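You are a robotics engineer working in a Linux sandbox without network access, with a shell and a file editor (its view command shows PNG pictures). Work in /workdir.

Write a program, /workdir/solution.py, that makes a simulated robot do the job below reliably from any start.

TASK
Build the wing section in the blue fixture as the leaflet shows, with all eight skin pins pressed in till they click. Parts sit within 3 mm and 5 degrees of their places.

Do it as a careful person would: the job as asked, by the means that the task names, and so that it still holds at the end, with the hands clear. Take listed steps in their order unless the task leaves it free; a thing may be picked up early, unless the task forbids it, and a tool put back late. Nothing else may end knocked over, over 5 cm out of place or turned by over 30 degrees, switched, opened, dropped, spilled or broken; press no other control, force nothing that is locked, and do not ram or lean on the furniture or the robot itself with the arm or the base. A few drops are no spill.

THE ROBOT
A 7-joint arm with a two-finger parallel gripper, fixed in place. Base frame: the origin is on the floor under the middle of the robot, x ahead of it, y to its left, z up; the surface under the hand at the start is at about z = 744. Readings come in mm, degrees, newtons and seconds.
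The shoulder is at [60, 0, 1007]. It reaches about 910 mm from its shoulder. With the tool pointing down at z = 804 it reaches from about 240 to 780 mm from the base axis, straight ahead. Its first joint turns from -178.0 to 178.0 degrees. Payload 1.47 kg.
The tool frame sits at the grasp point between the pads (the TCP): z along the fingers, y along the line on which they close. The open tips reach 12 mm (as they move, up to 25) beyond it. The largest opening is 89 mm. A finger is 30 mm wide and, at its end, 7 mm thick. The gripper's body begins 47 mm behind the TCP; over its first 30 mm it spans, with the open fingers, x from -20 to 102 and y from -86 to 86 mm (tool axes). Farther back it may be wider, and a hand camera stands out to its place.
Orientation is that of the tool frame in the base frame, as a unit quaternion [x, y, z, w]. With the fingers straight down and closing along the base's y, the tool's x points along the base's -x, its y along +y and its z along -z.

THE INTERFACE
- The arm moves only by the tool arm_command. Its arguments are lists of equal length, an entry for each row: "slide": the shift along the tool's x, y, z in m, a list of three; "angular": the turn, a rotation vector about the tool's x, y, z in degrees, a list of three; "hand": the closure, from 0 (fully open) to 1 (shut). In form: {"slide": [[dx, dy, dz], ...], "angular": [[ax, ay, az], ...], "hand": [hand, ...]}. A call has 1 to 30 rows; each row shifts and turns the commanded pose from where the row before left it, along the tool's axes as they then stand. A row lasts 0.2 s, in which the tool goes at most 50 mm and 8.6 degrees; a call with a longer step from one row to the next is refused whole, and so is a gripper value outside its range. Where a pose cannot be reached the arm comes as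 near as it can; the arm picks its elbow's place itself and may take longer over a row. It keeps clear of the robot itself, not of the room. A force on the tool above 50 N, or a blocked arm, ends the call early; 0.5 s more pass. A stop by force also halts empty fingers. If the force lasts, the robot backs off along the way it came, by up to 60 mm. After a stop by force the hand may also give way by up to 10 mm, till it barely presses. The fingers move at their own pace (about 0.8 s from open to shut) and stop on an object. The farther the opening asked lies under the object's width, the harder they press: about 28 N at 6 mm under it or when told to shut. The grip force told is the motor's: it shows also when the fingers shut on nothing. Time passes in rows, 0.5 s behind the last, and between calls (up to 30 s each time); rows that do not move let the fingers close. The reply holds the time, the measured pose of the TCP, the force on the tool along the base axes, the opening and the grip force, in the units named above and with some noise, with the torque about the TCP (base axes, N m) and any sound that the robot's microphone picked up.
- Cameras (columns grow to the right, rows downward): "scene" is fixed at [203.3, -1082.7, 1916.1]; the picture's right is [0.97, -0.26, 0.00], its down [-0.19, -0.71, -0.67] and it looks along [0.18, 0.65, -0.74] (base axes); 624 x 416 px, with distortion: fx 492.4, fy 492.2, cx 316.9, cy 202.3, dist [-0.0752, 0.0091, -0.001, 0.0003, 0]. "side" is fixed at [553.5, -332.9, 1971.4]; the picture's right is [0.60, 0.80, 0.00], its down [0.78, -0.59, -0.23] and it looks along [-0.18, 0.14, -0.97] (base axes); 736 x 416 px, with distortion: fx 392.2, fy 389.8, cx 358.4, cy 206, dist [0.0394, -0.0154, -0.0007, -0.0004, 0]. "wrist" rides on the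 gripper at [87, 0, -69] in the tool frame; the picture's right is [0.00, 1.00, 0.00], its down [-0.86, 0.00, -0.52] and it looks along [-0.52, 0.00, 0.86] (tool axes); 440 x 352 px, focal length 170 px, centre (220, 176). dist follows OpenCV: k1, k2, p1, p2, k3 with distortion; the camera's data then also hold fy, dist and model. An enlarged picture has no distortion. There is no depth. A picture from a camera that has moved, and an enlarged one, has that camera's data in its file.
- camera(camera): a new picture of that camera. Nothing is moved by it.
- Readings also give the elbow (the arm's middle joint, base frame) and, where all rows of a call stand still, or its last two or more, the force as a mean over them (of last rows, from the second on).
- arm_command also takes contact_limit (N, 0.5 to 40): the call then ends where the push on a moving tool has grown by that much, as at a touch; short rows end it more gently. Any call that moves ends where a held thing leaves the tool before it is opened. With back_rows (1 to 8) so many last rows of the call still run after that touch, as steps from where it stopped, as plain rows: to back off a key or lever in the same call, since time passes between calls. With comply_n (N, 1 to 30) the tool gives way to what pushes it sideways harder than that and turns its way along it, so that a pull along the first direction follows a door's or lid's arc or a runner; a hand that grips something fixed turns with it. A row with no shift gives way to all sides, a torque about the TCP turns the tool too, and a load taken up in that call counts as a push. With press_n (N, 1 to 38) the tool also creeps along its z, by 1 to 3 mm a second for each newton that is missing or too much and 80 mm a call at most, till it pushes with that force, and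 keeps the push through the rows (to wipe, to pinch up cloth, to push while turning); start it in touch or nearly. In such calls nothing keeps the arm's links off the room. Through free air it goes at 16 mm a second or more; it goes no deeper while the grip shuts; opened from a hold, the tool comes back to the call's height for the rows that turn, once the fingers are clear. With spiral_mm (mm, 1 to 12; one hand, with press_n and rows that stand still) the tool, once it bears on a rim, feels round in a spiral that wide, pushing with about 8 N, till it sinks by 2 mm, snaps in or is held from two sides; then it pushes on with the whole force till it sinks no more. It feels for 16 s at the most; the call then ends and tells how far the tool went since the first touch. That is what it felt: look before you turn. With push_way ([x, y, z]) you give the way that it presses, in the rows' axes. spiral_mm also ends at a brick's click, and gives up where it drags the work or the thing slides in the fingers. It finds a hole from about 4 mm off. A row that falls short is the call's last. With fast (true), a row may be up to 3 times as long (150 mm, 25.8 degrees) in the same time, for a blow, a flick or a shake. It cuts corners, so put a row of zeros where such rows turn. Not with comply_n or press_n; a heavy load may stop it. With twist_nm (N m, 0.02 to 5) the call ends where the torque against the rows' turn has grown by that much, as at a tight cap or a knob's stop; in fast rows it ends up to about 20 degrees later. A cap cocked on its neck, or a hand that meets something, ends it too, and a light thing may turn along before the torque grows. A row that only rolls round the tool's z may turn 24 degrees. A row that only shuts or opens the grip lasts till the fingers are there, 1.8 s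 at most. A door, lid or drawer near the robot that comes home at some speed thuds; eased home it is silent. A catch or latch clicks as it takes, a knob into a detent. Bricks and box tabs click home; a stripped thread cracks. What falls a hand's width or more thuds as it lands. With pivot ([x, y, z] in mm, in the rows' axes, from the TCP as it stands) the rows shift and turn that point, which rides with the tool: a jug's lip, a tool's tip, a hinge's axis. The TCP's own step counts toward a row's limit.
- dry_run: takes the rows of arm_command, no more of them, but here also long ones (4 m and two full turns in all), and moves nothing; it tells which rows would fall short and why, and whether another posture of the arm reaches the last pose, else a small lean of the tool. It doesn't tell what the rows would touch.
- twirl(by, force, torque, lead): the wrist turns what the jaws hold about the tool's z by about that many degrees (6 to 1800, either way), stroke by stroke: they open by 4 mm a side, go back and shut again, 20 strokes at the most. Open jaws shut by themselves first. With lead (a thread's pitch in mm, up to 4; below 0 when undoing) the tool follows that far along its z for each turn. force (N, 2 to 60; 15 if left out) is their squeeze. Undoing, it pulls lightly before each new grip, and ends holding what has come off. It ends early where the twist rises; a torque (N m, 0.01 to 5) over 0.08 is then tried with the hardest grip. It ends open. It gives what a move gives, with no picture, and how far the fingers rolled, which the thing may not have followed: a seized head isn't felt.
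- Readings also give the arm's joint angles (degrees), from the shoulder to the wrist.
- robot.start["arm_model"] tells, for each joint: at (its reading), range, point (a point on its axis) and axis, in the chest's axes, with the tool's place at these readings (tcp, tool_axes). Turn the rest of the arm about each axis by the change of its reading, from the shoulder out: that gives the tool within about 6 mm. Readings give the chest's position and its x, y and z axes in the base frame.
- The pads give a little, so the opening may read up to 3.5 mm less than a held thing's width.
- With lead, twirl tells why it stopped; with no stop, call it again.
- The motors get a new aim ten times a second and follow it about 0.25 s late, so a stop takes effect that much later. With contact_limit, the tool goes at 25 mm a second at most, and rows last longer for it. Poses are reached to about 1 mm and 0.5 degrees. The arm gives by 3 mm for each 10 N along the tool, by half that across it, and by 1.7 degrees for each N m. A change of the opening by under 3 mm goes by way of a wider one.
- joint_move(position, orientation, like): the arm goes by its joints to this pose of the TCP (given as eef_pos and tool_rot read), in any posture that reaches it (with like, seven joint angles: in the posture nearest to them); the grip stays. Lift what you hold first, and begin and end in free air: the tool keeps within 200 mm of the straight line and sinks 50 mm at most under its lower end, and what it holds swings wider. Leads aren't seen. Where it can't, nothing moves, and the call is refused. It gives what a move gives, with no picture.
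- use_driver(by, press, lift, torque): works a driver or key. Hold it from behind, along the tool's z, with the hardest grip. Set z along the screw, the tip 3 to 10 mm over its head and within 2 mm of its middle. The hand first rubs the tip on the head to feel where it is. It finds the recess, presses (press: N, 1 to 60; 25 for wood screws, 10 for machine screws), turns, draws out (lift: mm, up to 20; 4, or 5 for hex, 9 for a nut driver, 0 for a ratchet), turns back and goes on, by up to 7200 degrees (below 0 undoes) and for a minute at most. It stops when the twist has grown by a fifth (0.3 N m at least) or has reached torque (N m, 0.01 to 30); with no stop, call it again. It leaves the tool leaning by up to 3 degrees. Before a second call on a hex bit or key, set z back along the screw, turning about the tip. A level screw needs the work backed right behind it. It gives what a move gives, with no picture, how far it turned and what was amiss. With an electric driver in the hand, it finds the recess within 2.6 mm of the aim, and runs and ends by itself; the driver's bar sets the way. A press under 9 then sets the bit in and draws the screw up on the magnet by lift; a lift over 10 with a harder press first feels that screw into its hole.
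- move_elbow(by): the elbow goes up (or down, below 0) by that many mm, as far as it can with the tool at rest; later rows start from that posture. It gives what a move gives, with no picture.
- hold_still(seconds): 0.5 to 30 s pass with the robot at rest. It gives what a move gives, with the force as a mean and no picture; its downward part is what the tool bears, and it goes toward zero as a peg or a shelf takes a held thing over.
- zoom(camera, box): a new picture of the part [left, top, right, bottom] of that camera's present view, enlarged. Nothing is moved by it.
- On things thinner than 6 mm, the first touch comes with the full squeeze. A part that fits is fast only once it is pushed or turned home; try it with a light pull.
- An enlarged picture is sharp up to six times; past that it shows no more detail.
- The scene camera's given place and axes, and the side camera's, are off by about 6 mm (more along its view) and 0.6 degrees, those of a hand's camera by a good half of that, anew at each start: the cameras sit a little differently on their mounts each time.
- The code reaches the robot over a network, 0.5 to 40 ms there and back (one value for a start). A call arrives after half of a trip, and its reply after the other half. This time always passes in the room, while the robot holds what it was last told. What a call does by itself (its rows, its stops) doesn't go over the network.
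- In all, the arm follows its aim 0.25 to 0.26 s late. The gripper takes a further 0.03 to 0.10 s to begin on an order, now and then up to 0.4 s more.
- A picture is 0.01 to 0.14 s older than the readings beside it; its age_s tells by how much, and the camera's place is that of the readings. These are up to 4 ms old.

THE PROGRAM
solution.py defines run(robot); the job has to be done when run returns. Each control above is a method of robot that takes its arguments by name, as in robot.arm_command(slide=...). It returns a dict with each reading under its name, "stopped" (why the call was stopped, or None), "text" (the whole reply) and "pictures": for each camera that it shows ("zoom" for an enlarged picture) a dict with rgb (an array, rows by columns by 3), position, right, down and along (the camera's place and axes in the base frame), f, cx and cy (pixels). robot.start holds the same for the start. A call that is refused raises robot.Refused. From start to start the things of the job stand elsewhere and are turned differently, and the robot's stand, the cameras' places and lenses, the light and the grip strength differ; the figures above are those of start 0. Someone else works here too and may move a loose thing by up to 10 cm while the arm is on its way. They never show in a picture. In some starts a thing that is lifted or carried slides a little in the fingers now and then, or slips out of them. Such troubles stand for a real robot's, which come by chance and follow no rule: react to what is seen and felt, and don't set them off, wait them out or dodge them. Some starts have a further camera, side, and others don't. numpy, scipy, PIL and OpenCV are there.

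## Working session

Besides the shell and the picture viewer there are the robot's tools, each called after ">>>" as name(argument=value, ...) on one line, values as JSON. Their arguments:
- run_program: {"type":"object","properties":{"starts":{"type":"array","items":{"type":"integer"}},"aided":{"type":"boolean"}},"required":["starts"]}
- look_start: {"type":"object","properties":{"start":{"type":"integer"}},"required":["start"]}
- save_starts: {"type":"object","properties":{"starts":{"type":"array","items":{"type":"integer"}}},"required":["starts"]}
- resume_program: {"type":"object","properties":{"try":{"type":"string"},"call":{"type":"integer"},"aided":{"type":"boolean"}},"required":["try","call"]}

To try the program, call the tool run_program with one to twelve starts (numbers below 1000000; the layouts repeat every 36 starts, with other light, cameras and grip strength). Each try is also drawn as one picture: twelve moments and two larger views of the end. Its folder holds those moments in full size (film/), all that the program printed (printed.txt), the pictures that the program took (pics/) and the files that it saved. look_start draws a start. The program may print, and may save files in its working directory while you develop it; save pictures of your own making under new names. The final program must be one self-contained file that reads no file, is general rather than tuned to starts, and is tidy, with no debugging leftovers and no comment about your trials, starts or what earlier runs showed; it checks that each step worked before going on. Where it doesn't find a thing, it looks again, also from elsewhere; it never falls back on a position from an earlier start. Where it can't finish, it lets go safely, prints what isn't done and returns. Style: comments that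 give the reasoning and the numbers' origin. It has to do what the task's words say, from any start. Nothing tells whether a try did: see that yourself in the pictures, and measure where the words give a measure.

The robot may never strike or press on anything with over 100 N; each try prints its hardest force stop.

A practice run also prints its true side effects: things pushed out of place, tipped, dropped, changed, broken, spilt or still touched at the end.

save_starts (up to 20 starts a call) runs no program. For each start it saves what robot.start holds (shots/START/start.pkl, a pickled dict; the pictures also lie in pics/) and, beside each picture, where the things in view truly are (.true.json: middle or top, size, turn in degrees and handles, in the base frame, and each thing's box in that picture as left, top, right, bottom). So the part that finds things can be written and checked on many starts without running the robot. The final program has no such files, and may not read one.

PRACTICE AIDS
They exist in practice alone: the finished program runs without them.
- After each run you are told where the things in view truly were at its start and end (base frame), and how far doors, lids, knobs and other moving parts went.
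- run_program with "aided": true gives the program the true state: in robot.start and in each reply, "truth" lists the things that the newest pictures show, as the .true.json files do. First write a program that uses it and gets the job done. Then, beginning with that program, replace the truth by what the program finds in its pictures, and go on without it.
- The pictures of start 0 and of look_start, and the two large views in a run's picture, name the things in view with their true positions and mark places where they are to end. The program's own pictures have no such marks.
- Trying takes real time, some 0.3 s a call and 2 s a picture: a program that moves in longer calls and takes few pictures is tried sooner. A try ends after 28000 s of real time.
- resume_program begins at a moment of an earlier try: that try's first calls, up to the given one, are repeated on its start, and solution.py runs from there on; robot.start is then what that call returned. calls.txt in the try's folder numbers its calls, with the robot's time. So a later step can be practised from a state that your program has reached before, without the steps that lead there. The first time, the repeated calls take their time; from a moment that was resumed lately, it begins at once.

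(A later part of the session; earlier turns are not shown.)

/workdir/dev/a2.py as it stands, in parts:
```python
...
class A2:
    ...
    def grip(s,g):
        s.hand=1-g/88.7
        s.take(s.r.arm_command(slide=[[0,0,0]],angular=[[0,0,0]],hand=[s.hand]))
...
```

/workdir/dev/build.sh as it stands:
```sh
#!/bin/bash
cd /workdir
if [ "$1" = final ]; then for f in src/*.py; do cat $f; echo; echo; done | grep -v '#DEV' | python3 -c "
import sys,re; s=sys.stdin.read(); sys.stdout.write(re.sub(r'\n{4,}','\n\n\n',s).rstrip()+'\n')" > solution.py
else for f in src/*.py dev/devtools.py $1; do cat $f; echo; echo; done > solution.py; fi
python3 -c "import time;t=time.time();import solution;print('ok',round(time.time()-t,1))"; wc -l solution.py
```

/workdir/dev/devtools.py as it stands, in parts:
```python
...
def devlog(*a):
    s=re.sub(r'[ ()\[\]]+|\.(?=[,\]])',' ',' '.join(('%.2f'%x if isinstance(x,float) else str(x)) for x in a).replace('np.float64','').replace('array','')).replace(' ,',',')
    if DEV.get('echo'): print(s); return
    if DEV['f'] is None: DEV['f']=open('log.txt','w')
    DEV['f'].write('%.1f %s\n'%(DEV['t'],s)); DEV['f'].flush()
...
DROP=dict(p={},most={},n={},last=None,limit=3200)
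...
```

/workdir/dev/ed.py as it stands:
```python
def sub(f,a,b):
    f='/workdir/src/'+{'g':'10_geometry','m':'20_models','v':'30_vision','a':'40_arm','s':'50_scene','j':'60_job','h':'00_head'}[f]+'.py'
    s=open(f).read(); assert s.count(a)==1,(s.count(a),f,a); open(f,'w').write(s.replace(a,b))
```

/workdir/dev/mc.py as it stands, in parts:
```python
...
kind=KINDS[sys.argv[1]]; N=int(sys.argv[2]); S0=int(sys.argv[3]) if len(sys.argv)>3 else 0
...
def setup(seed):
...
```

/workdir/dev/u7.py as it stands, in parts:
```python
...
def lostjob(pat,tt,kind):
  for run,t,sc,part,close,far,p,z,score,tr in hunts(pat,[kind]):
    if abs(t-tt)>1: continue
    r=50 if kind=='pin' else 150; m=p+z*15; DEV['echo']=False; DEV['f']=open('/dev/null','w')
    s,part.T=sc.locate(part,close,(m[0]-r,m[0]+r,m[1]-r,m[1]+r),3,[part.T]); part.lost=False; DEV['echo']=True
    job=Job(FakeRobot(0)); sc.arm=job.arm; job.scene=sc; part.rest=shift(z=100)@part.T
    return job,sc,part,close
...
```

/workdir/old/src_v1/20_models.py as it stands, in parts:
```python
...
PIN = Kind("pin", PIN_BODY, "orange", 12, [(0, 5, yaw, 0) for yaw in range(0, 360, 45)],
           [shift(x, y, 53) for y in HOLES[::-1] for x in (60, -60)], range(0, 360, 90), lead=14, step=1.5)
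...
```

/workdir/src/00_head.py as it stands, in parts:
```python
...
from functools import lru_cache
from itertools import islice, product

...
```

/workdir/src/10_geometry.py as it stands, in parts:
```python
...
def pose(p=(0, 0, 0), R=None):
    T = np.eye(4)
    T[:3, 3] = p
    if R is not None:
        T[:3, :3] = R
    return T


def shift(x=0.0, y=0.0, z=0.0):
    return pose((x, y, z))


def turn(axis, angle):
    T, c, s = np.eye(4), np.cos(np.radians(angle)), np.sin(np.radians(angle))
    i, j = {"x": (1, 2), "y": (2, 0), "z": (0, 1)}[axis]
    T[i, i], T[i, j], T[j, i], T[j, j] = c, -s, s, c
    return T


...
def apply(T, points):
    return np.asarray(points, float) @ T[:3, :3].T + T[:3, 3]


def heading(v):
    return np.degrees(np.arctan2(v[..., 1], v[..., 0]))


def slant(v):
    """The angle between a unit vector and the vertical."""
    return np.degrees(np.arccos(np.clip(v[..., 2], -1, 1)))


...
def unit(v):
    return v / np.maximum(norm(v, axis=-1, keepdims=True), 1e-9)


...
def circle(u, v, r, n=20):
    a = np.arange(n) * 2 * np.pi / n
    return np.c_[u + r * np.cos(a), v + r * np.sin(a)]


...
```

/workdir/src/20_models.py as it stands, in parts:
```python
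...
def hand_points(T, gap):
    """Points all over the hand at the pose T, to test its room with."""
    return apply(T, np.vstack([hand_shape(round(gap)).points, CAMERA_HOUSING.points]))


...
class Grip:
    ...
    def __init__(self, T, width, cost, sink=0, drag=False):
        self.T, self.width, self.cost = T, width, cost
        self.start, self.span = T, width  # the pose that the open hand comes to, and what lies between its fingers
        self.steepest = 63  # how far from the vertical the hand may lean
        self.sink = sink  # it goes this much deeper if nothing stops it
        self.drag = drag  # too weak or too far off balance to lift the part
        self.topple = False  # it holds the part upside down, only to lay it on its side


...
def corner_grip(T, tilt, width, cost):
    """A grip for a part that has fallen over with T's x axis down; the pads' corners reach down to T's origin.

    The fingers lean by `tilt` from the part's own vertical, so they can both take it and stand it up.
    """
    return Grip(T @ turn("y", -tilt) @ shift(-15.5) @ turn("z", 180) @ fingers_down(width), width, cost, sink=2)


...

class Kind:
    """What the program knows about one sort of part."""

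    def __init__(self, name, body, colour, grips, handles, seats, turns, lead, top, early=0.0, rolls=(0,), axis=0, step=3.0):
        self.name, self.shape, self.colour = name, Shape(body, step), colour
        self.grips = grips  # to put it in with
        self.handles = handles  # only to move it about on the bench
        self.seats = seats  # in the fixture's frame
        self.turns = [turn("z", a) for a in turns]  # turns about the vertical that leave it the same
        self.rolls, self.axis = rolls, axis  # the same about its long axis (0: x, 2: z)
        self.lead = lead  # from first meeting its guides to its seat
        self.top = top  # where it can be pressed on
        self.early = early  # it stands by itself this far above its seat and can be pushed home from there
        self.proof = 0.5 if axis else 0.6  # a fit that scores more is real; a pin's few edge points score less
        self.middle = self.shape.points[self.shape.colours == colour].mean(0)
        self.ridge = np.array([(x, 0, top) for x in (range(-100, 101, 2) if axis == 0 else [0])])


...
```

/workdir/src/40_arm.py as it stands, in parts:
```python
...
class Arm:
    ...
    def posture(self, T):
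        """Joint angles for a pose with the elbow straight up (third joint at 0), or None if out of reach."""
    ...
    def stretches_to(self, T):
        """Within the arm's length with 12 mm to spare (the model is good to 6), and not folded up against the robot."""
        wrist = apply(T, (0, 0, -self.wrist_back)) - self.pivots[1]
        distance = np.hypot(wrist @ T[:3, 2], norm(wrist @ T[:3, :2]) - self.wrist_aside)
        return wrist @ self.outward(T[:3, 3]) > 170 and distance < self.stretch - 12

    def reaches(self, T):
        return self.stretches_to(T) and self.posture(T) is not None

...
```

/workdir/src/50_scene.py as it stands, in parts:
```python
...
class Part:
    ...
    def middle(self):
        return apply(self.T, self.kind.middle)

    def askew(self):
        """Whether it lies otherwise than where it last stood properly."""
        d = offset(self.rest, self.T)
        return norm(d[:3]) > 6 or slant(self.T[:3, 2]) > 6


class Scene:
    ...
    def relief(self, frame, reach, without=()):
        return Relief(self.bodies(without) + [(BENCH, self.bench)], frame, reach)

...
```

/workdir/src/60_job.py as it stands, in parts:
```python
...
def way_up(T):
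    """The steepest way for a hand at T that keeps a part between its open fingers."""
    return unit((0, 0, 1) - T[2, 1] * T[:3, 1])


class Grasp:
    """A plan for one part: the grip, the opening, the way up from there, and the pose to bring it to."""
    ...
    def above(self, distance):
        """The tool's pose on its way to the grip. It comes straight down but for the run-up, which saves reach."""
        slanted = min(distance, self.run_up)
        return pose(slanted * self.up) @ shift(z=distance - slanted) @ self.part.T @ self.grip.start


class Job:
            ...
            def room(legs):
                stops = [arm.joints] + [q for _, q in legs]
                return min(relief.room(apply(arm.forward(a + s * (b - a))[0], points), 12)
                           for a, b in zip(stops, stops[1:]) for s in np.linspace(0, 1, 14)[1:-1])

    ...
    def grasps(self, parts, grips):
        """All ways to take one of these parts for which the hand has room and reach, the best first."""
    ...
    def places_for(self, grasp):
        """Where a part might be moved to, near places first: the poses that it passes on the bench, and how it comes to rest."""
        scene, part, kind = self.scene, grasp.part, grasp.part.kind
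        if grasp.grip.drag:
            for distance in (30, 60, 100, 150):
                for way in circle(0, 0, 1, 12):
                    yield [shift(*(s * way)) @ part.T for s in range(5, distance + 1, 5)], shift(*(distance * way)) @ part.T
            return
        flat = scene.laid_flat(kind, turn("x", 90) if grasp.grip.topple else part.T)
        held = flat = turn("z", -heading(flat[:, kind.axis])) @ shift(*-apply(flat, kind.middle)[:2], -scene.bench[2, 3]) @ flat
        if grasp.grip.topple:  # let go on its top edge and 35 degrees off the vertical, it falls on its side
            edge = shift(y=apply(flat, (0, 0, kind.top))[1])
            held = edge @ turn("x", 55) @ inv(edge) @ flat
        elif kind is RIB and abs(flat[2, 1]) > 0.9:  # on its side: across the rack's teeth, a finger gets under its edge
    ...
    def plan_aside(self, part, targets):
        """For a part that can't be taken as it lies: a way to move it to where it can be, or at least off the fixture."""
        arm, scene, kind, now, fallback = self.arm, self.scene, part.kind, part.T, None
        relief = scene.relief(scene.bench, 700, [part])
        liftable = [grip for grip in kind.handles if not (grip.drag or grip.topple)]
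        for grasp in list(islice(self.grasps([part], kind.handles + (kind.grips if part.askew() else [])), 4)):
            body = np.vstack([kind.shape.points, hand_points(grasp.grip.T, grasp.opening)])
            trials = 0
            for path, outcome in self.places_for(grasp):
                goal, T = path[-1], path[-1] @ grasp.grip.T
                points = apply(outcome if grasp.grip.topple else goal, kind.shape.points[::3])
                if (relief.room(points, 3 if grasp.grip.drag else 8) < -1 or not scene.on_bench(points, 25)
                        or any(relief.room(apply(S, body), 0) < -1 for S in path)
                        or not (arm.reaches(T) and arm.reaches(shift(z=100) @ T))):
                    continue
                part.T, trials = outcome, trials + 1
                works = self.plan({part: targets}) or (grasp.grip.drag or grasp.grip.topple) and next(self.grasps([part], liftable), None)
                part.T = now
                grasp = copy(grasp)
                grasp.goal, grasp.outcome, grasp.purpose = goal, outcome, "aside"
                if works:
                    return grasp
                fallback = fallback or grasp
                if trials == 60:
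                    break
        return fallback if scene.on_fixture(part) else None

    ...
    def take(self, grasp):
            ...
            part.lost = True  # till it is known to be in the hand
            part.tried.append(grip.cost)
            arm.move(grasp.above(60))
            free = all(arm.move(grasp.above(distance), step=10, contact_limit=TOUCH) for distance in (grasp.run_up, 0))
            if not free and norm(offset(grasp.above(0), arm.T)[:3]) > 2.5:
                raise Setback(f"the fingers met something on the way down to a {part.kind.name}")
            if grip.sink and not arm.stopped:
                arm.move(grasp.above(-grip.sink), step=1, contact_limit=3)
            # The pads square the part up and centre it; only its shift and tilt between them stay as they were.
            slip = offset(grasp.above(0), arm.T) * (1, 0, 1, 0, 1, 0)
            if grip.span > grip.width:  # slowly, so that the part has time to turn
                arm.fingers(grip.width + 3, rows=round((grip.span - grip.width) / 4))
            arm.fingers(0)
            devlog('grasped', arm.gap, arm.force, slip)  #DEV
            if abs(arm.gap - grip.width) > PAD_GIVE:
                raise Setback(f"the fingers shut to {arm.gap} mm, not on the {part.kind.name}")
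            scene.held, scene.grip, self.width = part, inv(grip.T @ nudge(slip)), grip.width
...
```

```bash
cd /workdir; export OMP_NUM_THREADS=1 OPENBLAS_NUM_THREADS=1; cat > dev/u9.py <<'E'
exec(open('dev/u7.py').read().rsplit("if __name__",1)[0])
job,sc,part,close=lostjob('019_start188',315.6,'spar')
arm=job.arm
print(part.T.round(2), sc.extent, sc.stand[:3,3])
n=0
for g in SPAR.handles:
    T=part.T@g.start
    lean=slant(-T[:3,2])
    if lean<g.steepest and arm.stretches_to(T):
        up=unit(np.round(25*way_up(T))/25); G=Grasp(part,g,g.span+14,up,20,0)
        print(g.T[:3,3].round(),g.T[:3,2].round(1),g.drag,round(float(lean)),[arm.reaches(G.above(d)) for d in (110,60,20,0)])
gs=list(job.grasps([part],SPAR.handles+SPAR.grips)); print(len(gs))
for g in gs[:8]: print(g.grip.T[:3,3].round(),g.grip.drag,g.cost,g.run_up)
sim(job,SPAR)
E
python3 dev/u9.py 2>&1 | grep -v blob | tail -40
```

```text
[[   0.58   -0.      0.81  671.96]
 [   0.81    0.     -0.58 -405.84]
 [   0.      1.     -0.    746.78]
 [   0.      0.      0.      1.  ]] (-202, 380, -612, 582) [641.83   6.62 739.08]
0
GIVEUP 0
```

```bash
cd /workdir; cat dev/mc.py; head -9 dev/t5.py; grep -n "^def \|^class " dev/*.py | grep -E "rjob|runviews|rscene|rview|FakeRobot|show"
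```

```text
exec(open('dev/u7.py').read().rsplit('if __name__',1)[0])
from multiprocessing import Pool
import io,contextlib
kind=KINDS[sys.argv[1]]; N=int(sys.argv[2]); S0=int(sys.argv[3]) if len(sys.argv)>3 else 0
RUNS=[f.split('/')[1] for f in sorted(glob.glob('runs/01[2345]*/log.txt')) if 'start41' not in f]
def setup(seed):
    rng=np.random.default_rng(seed); run=RUNS[rng.integers(len(RUNS))]; job,sc=rjob(run,12); R=runviews(run)
    k=next(i for i,r in enumerate(R) if len(r['parts'])==18); job,sc=rjob(run,k); sc.held=None
    n=rng.integers(len(kind.seats))
    for K in STEPS[:STEPS.index(kind)+1]:
        P=[p for p in sc.parts if p.kind is K]
        for p,seat in list(zip(P,K.seats))[:n if K is kind else 99]: p.T=p.rest=p.seat=sc.fixture@seat
    part=[p for p in sc.parts if p.kind is kind and p.seat is None][0]; seat=job.open_seats(kind)[0]
    rel=sc.relief(sc.bench,700,[part]); a,b=apply(part.T,kind.middle),apply(seat,kind.middle)
    for _ in range(3000):
        s=rng.uniform(0,1)**1.5; c=a+s*(b-a)+np.r_[rng.normal(0,45 if kind is PIN else 25,2),0]
        base={PIN:turn('y',90),SPAR:turn('x',rng.choice([0,90,-90,90,-90])),RIB:turn('x',rng.choice([90,-90]))}.get(kind,np.eye(4))
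        yaw=rng.uniform(0,360) if kind is PIN else heading(part.T[:,0])+s*90*rng.choice([-1,1])+rng.normal(0,15)
        T=pose(c)@turn('z',yaw)@base@pose(-kind.middle); pts=kind.shape.points
        T=shift(z=-rel.room(apply(T,pts),0))@T; P=apply(T,pts); low=P[P[:,2]<P[:,2].min()+.6]
        sup=np.array([rel.room(q[None],0)<1.2 for q in low[::2]]); Q=low[::2][sup]
        if len(Q)<3: continue
        m=apply(T,kind.middle)
        if kind is PIN:
            if sup.mean()<.7: continue
        elif cv2.pointPolygonTest(cv2.convexHull(Q[:,:2].astype(np.float32)),tuple(map(float,m[:2])),True)<2: continue
        if kind is PIN and rng.random()<.6:
            way=T[:3,1]*rng.choice([-1,1]); T0=T
            for i in range(int(rng.uniform(30,200))):
                U=pose(way)@T; r=rel.room(apply(U,pts),0)
                if r<-.5: break
                if r>1.5: U=shift(z=-r)@U
                T=U
        if not sc.on_bench(apply(T,pts),0): continue
        if kind is PIN and rel.room(apply(T,pts),0)>-.6 and np.mean([rel.room(q[None],0)<1.2 for q in apply(T,[(5.95,0,z) for z in range(2,26,2)])])<.7: continue
        break
    part.T=T; part.rest=shift(z=200)@T; return run,job,sc,part,n
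def one(seed):
    run,job,sc,part,n=setup(seed); T0=part.T; steps=[]; t=time.time(); ok=False
    for _ in range(14):
        try: g=job.choose(kind,job.open_seats(kind)[0])
        except GiveUp: break
        p=g.part; p.T=g.outcome if g.purpose=='aside' else g.goal; p.tried.append(g.grip.cost)
        if p is part: steps.append('drag' if g.grip.drag else g.purpose)
        if g.purpose=='seat': p.seat=g.goal
        if g.purpose!='aside' or slant(p.T[:3,2])<1 and kind not in (RIB,PIN): p.rest=p.T
        if part.seat is not None: ok=True; break
    im=None
    if not ok:
        c=apply(inv(sc.bench),part.middle()); r=90 if kind is PIN else 170; im=plot(sc,region=(c[0]-r,c[0]+r,c[1]-r,c[1]+r),s=130/r); im=np.ascontiguousarray(im[:255,:255]); cv2.putText(im,str(seed),(2,14),0,.5,(255,255,0))
    return seed,run,ok,steps,apply(inv(sc.fixture),apply(T0,kind.middle)).round(),round(norm(apply(T0,kind.middle)[:2])),time.time()-t,im
if __name__=='__main__':
    cv2.setNumThreads(1); R=Pool(2).map(one,range(S0,S0+N),1)
    from collections import Counter
    print(Counter(' '.join(r[3]) if r[2] else 'FAIL' for r in R),'time',np.percentile([r[6] for r in R],[50,90,100]).round())
    for r in R:
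        if not r[2]: print(r[0],r[1],r[3],r[4],'radius',r[5])
    ims=[r[7] for r in R if r[7] is not None][:15]
    if ims: show(ims,5)
exec(open('dev/lib.py').read())
def rjob(run,k=-1):
    R=runviews(run)
    if isinstance(k,float): k=min(range(len(R)),key=lambda i:abs(R[i]['t']-k))
    sc=rscene(R[k]); job=Job(FakeRobot(0)); sc.arm=job.arm; job.scene=sc; sc.extent=(-202,380,-612,582)
    for p in sc.parts:
        if p.kind is RIB and p.seat is None: p.rest=min([sc.rack@s for s in SLOTS],key=lambda T:norm(offset(T,p.T)))
        if p.kind is PIN and p.seat is None: p.rest=min([sc.bar@s for s in SOCKETS],key=lambda T:norm(offset(T,p.T)))
    return job,sc
dev/lib.py:16:def show(ims,cols=2,f='/workdir/pics/s1.png'):
dev/lib.py:85:class FakeRobot:
dev/lib.py:90:def runviews(run):
dev/lib.py:100:def rview(r):
dev/lib.py:102:def rscene(r):
dev/t5.py:2:def rjob(run,k=-1):
```

```bash
cd /workdir; export OMP_NUM_THREADS=1 OPENBLAS_NUM_THREADS=1; python3 - <<'E'
exec(open('dev/ed.py').read())
sub('h',"from itertools import islice, product","from itertools import chain, islice, product")
sub('m',"""        self.topple = False  # it holds the part upside down, only to lay it on its side
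""","""        self.ways = circle(0, 0, 1, 12)  # in which it can drag the part
        self.topple = False  # it holds the part upside down, only to lay it on its side
""")
sub('m',"""class Kind:
""","""def pokes(part):
    \"\"\"Not grips at all, but places beside a part from which the fingers' edges can push it, even leaning far out.\"\"\"
    points, grips = apply(part.T, part.kind.shape.points), []
    for yaw, tilt in product(range(0, 360, 20), (0, 20, 35, 50)):
        at = pose((*part.middle()[:2], points[:, 2].min() + 2)) @ turn("z", yaw)
        x, y, z = apply(inv(at), points).T
        back = np.max(z * np.tan(np.radians(tilt)) - x, where=abs(y) < 22, initial=0) + 7
        if back < 45:  # a long part is pushed from the side: from its end it would swerve
            grips.append(corner_grip(inv(part.T) @ at @ shift(-back), -tilt, 0, 9))
            grips[-1].sink, grips[-1].drag, grips[-1].ways = 0, True, [at[:2, 0]]
    return grips


class Kind:
""")
sub('j',"for way in circle(0, 0, 1, 12):","for way in grasp.grip.ways:")
sub('j',"""        for grasp in list(islice(self.grasps([part], kind.handles + (kind.grips if part.askew() else [])), 4)):
""","""        holds = list(islice(self.grasps([part], kind.handles + (kind.grips if part.askew() else [])), 4))
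        for grasp in chain(holds, self.grasps([part], pokes(part))):
""")
sub('j',"""            # The pads square the part up and centre it;""","""            if not grip.width:  # a poke: the part stays outside the fingers
                scene.held, scene.grip, self.width = part, inv(grip.T), 0
                return
            # The pads square the part up and centre it;""")
E
dev/build.sh; python3 dev/u9.py 2>&1 | grep -v blob | tail -4; for k in spar stringer; do timeout 250 python3 dev/mc.py $k 100; done
```

```text
ok 2.0
1925 solution.py
 0.8 ASIDE spar 272. -361. -5  grip -3. 24. 52  z -0. -0.8 0.6 w 0 roll 0 slant 35 open 14 cost 13.41 drag 226. -322. -5  
 3.0 ASIDE spar 226. -322. -5  grip 0. 18. 18  z 0. -1. 0  w 36 roll 0 slant 0 open 50 cost 0.44 carry -0. 371. 16  
 1.6 plan spar -0. 374. -6  grip 24. 0. 42  z 0. -0. -1  w 14 roll 22 slant 23 open 54 cost 7.96
done
Counter({'aside seat': 74, 'seat': 21, 'drag aside seat': 5}) time [ 3.  7. 10.]
Counter({'seat': 100}) time [0. 0. 1.]
```

```bash
cd /workdir; export OMP_NUM_THREADS=1 OPENBLAS_NUM_THREADS=1; grep -n "pokes\|\.ways\|a poke" src/*.py; timeout 560 python3 dev/mc.py pin 200
```

```text
src/20_models.py:96:        self.ways = circle(0, 0, 1, 12)  # in which it can drag the part
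src/20_models.py:154:def pokes(part):
src/20_models.py:163:            grips[-1].sink, grips[-1].drag, grips[-1].ways = 0, True, [at[:2, 0]]
src/60_job.py:248:                for way in grasp.grip.ways:
src/60_job.py:282:        for grasp in chain(holds, self.grasps([part], pokes(part))):
src/60_job.py:357:            if not grip.width:  # a poke: the part stays outside the fingers
Counter({'aside seat': 98, 'seat': 93, 'FAIL': 8, 'drag aside seat': 1}) time [ 1.  2. 15.]
21 013_start49 [] [   0. -158.   -6.] radius 503
34 012_start38 [] [141.  -4.  -6.] radius 593
74 012_start45 [] [ 106. -434.   -6.] radius 674
79 012_start40 [] [ 118. -477.   -6.] radius 791
124 015_start146 [] [  52. -162.   -6.] radius 513
126 013_start50 [] [ 97. 121.   6.] radius 652
153 014_start115 [] [ 116. -161.   -6.] radius 576
180 012_start47 [] [  48. -481.   -6.] radius 795
```

View /workdir/pics/s1.png

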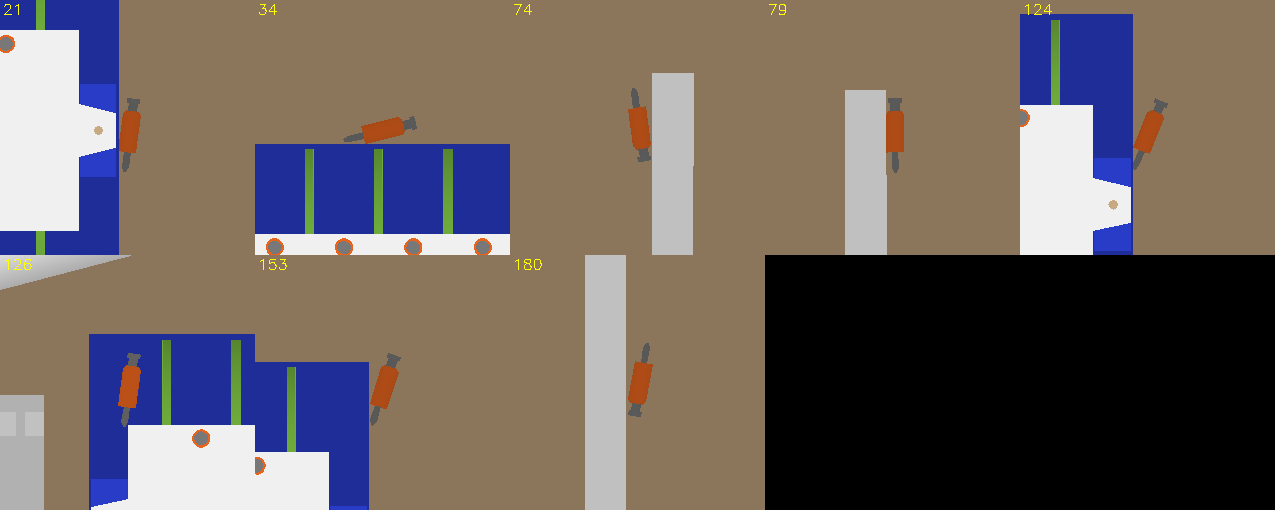

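```bash
cd /workdir; export OMP_NUM_THREADS=1 OPENBLAS_NUM_THREADS=1; cat > dev/u10.py <<'E'
import sys; seeds=[int(a) for a in sys.argv[2:]]; sys.argv=sys.argv[:2]+['1']
exec(open('dev/mc.py').read().rsplit("if __name__",1)[0])
for s in seeds:
    run,job,sc,part,n=setup(s); arm=job.arm
    print(s,run,'n',n,'F',sc.fixture[:3,3].round(),round(float(heading(sc.fixture[:,0]))),'axis',(inv(sc.fixture)@part.T)[:3,2].round(2))
    H=list(job.grasps([part],kind.handles+kind.grips)); P=list(job.grasps([part],pokes(part)))
    print('   holds',len(H),'pokes',len(P),'of',len(pokes(part)),[ (round(float(heading(np.r_[g.grip.ways[0],0]@sc.fixture[:3,:3]))),round(float(slant(-g.above(0)[:3,2])))) for g in P][:10])
    rel=sc.relief(sc.bench,700,[part]); rows=[]
    for g in kind.handles:
        T=part.T@g.start
        r=rel.room(hand_points(T,g.span+5),1)
        if r>0.5: rows.append((g.width,round(float(slant(-T[:3,2]))),bool(arm.stretches_to(T)),arm.posture(T) is not None))
    print('   with room',len(rows),rows[:6])
E
python3 dev/u10.py pin 21 34 74 79 124 126 153 180
```

```text
21 013_start49 n 6 F [500. 105. 752.] 0 axis [ 0.99 -0.12 -0.  ]
   holds 0 pokes 8 of 72 [(140, 0), (120, 0), (100, 0), (80, 0), (60, 0), (40, 0), (20, 0), (160, 0)]
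   with room 0 []
34 012_start38 n 0 F [450.  56. 751.] 0 axis [ 0.24 -0.97  0.  ]
   holds 0 pokes 13 of 72 [(-180, 0), (-160, 0), (160, 0), (140, 0), (120, 0), (-140, 0), (-180, 20), (-160, 20), (160, 20), (-140, 20)]
   with room 4 [(51, 0, True, True), (51, 0, True, False), (51, 0, True, True), (51, 0, True, False)]
74 012_start45 n 7 F [450.  55. 751.] 0 axis [-0.99 -0.15  0.  ]
   holds 0 pokes 21 of 72 [(-160, 0), (-140, 0), (-120, 0), (-100, 0), (-80, 0), (-60, 0), (-20, 0), (-140, 20), (-120, 20), (-100, 20)]
   with room 6 [(51, 0, True, True), (51, 0, True, True), (51, 0, True, True), (51, 0, True, True), (51, 0, True, True), (51, 0, True, True)]
79 012_start40 n 7 F [350. 428. 751.] 45 axis [1.   0.01 0.  ]
   holds 0 pokes 15 of 72 [(135, 20), (115, 20), (95, 20), (155, 20), (15, 0), (135, 35), (115, 35), (95, 35), (75, 35), (155, 35)]
   with room 2 [(51, 0, False, False), (51, 0, False, False)]
124 015_start146 n 6 F [450.  55. 752.] 0 axis [ 0.93 -0.37 -0.  ]
   holds 0 pokes 8 of 72 [(140, 0), (120, 0), (100, 0), (80, 0), (160, 0), (120, 20), (100, 20), (140, 20)]
   with room 0 []
126 013_start50 n 0 F [421. 357. 752.] 45 axis [ 0.99 -0.14 -0.  ]
   holds 0 pokes 10 of 72 [(-125, 0), (-105, 0), (-85, 0), (-65, 0), (-45, 0), (-145, 20), (-125, 20), (-105, 20), (-165, 20), (-85, 20)]
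   with room 4 [(51, 0, True, True), (51, 0, True, True), (51, 0, True, True), (51, 0, True, True)]
153 014_start115 n 7 F [450.  54. 753.] 0 axis [ 0.95 -0.31 -0.  ]
   holds 0 pokes 26 of 72 [(140, 0), (120, 0), (100, 0), (80, 0), (60, 0), (40, 0), (-160, 0), (20, 0), (140, 20), (120, 20)]
   with room 3 [(9, 0, True, False), (51, 0, True, True), (51, 0, True, True)]
180 012_start47 n 4 F [421. 287. 752.] 45 axis [-0.98  0.17  0.  ]
   holds 0 pokes 7 of 72 [(115, 20), (95, 20), (75, 20), (135, 20), (155, 35), (95, 35), (155, 20)]
   with room 4 [(51, 0, False, False), (51, 0, False, False), (51, 0, False, False), (51, 0, False, False)]
```

```bash
cd /workdir; export OMP_NUM_THREADS=1 OPENBLAS_NUM_THREADS=1; python3 - <<'E'
exec(open('dev/ed.py').read())
s=open('src/20_models.py').read()
a=s.index("def pokes(part):"); b=s.index("class Kind:")
s=s[:a]+'''def pokes(part, bench):
    """Not grips at all, but places beside a part from which the nearly shut fingers can push it.

    With their edges they draw in what is out of reach; with a corner of their flat they push a pin along a wall.
    """
    points, grips = apply(part.T, part.kind.shape.points), []
    for yaw in range(0, 360, 15):
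        at = pose((*part.middle()[:2], points[:, 2].min() + 2), bench[:3, :3]) @ turn("z", yaw)
        x, y, z = apply(inv(at), points[::2]).T
        near = abs(y) < 22
        if not near.any() or x[near].min() < -35:  # a long part that is pushed from its end would swerve
            continue
        options = [(shift(np.min((x - z * np.tan(np.radians(tilt)))[near]) - 7), -tilt) for tilt in (0, 20, 35, 50)]
        if part.kind is PIN:
            rear = np.argmin(x)
            options += [(shift(x[rear] - 20, y[rear] + side * lap) @ turn("z", 90 * side), tilt)
                        for side in (1, -1) for lap in (2, 5) for tilt in (0, 20)]
        for corner, tilt in options:
            grips.append(corner_grip(inv(part.T) @ at @ corner, tilt, 0, 9))
            grips[-1].sink, grips[-1].drag, grips[-1].ways = 0, True, [at[:2, 0]]
    return grips


'''+s[b:]
open('src/20_models.py','w').write(s)
sub('j',"pokes(part))","pokes(part, scene.bench))")
E
sed -i 's/pokes(part)/pokes(part,sc.bench)/g' dev/u10.py; cat >> dev/u10.py <<'E'
    sim(job,kind,3)
E
dev/build.sh; python3 dev/u10.py pin 21 34 74 79 124 126 153 180 | grep -v "with room" | cut -c1-200
```

```text
ok 2.1
1935 solution.py
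21 013_start49 n 6 F [500. 105. 752.] 0 axis [ 0.99 -0.12 -0.  ]
   holds 0 pokes 11 of 288 [(150, 0), (135, 0), (120, 0), (105, 0), (90, 0), (75, 0), (60, 0), (45, 0), (30, 0), (165, 0)]
 2.0 plan pin 126. -457. 8  grip 0. 0. 30  z -0. -0. -1  w 12 roll 0 slant 0 open 26 cost 0.07
GIVEUP 2
34 012_start38 n 0 F [450.  56. 751.] 0 axis [ 0.24 -0.97  0.  ]
   holds 0 pokes 56 of 288 [(180, 0), (-165, 0), (165, 0), (-150, 0), (150, 0), (135, 0), (120, 0), (105, 0), (120, 0), (-135, 0)]
 4.1 plan pin 18. -457. 8  grip 0. 0. 30  z -0. -0. -1  w 12 roll 0 slant 0 open 26 cost 0.01
 3.8 plan pin -18. -457. 8  grip 0. 0. 30  z -0. -0. -1  w 12 roll 0 slant 0 open 26 cost 0.02
 3.4 plan pin 54. -457. 8  grip 0. 0. 30  z -0. -0. -1  w 12 roll 0 slant 0 open 26 cost 0.02
74 012_start45 n 7 F [450.  55. 751.] 0 axis [-0.99 -0.15  0.  ]
   holds 0 pokes 64 of 288 [(-150, 0), (-135, 0), (-120, 0), (-120, 0), (-120, 0), (-105, 0), (-135, 0), (-135, 0), (-105, 0), (-105, 0)]
 2.5 ASIDE pin 121. -432. -6  grip -20. -4. -38  z 1. 0. -0  w 0 roll 0 slant 0 open 10 cost 10.04 drag 92. -424. -6  
 1.2 ASIDE pin 92. -424. -6  grip -17. -10. 11  z 1. -0. 0  w 51 roll 0 slant 0 open 61 cost 7.22 carry 114. -411. -6  
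 0.3 plan pin 114. -411. -6  grip -23. -0. 29  z 0.6 0. -0.8 w 12 roll 0 slant 50 open 26 cost 8.33
79 012_start40 n 7 F [350. 428. 751.] 45 axis [1.   0.01 0.  ]
   holds 0 pokes 21 of 288 [(0, 0), (135, 20), (120, 20), (105, 20), (90, 20), (150, 20), (15, 0), (135, 35), (120, 35), (105, 35)]
GIVEUP 2
124 015_start146 n 6 F [450.  55. 752.] 0 axis [ 0.93 -0.37 -0.  ]
   holds 0 pokes 42 of 288 [(150, 0), (90, 0), (75, 0), (135, 0), (120, 0), (105, 0), (150, 0), (135, 0), (120, 0), (105, 0)]
 2.4 ASIDE pin 38. -156. -6  grip -20. 6. 59  z 1. 0. 0  w 0 roll 0 slant 0 open 7 cost 10.81 drag 9. -164. -6  
 1.5 ASIDE pin 9. -164. -6  grip -20. 0. 47  z 1. -0. -0  w 9 roll 0 slant 0 open 19 cost 5.53 carry -19. -172. -6  
 0.3 plan pin -19. -172. -6  grip -23. -0. 29  z 0.6 0. -0.8 w 12 roll 0 slant 50 open 26 cost 8.54
126 013_start50 n 0 F [421. 357. 752.] 45 axis [ 0.99 -0.14 -0.  ]
   holds 0 pokes 52 of 288 [(-135, 0), (-120, 0), (-105, 0), (-90, 0), (-75, 0), (-60, 0), (-45, 0), (180, 0), (-165, 0), (-60, 0)]
 1.8 ASIDE pin 82. 123. 6  grip -20. -6. 59  z 1. 0. 0  w 0 roll 0 slant 0 open 5 cost 12.68 drag 61. 145. 6  
 1.0 ASIDE pin 61. 145. 6  grip -20. 0. 33  z 1. -0. -0  w 12 roll 0 slant 0 open 26 cost 2.60 carry 113. 288. -6  
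 0.3 plan pin 113. 288. -6  grip -23. -0. 29  z 0.6 0. -0.8 w 12 roll 0 slant 50 open 22 cost 9.10
153 014_start115 n 7 F [450.  54. 753.] 0 axis [ 0.95 -0.31 -0.  ]
   holds 0 pokes 83 of 288 [(150, 0), (-165, 0), (120, 0), (105, 0), (90, 0), (75, 0), (60, 0), (45, 0), (135, 0), (30, 0)]
 2.6 ASIDE pin 101. -156. -6  grip -20. 16. 56  z 1. -0. 0  w 0 roll 0 slant 0 open 7 cost 10.67 drag 80. -177. -6  
 1.1 ASIDE pin 80. -177. -6  grip -20. 0. 13  z 1. -0. -0  w 12 roll 0 slant 0 open 22 cost 0.52 carry 101. -184. -6  
 0.3 plan pin 101. -184. -6  grip -23. -0. 29  z 0.6 0. -0.8 w 12 roll 0 slant 50 open 26 cost 8.53
180 012_start47 n 4 F [421. 287. 752.] 45 axis [-0.98  0.17  0.  ]
   holds 0 pokes 10 of 288 [(120, 20), (105, 20), (90, 20), (75, 20), (135, 20), (150, 35), (90, 35), (150, 20), (165, 20), (165, 35)]
 1.7 plan pin 54. -457. 8  grip -3. 3. 32  z 0.1 -0.1 -1. w 12 roll 0 slant 10 open 26 cost 1.25
 1.9 plan pin 90. -457. 8  grip -6. 6. 34  z 0.2 -0.2 -0.9 w 12 roll 0 slant 20 open 26 cost 2.51
 1.9 plan pin 126. -457. 8  grip -6. 6. 34  z 0.2 -0.2 -0.9 w 12 roll 0 slant 20 open 26 cost 2.52
```

```bash
cd /workdir; export OMP_NUM_THREADS=1 OPENBLAS_NUM_THREADS=1; python3 - <<'E'
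exec(open('dev/ed.py').read())
s=open('src/20_models.py').read()
a=s.index("def pokes(part, bench):"); b=s.index("class Kind:")
s=s[:a]+'''def pokes(part, bench):
    """Not grips at all, but places beside a part from which the nearly shut fingers can push it.

    Leaning over it they draw in what is out of reach; with a corner they push a pin along what it has rolled against.
    """
    points, grips = apply(part.T, part.kind.shape.points[::2]), []
    for yaw in range(0, 360, 15):
        at = pose((*part.middle()[:2], points[:, 2].min() + 2), bench[:3, :3]) @ turn("z", yaw)
        x, y, z = apply(inv(at), points).T
        ahead, rear = abs(y) < 22, np.argmin(x)
        if x[ahead].min() < -35:  # a long part that is pushed from its end would swerve
            continue
        options = [(shift(np.min((x - z * np.tan(np.radians(tilt)))[ahead]) - 7, aside), tilt)
                   for tilt in (0, 20, 35, 50) for aside in ((0, y[rear] + 11, y[rear] - 11) if part.kind is PIN else (0,))]
        if part.kind is PIN:
            options += [(shift(x[rear] - 20, y[rear] + side * lap) @ turn("z", 90 * side), 0) for side in (1, -1) for lap in (2, 5)]
        for corner, tilt in options:
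            grips.append(corner_grip(inv(part.T) @ at @ corner, -tilt, 0, 9))
            grips[-1].sink, grips[-1].drag, grips[-1].ways = 0, True, [at[:2, 0]]
    return grips


'''+s[b:]
open('src/20_models.py','w').write(s)
E
dev/build.sh; timeout 570 python3 dev/mc.py pin 400
```

```text
ok 2.2
1934 solution.py
Counter({'seat': 191, 'aside seat': 188, 'drag aside seat': 12, 'FAIL': 8, 'drag seat': 1}) time [ 1.  2. 36.]
21 013_start49 [] [   0. -158.   -6.] radius 503
34 012_start38 [] [141.  -4.  -6.] radius 593
79 012_start40 [] [ 118. -477.   -6.] radius 791
258 013_start80 [] [107. -26.   6.] radius 512
273 012_start42 [] [-98. -71.   6.] radius 402
281 013_start80 [] [ -99. -434.   -6.] radius 567
332 013_start55 [] [-96. 179.  -6.] radius 424
397 015_start148 [] [-93. -21.   6.] radius 458
```

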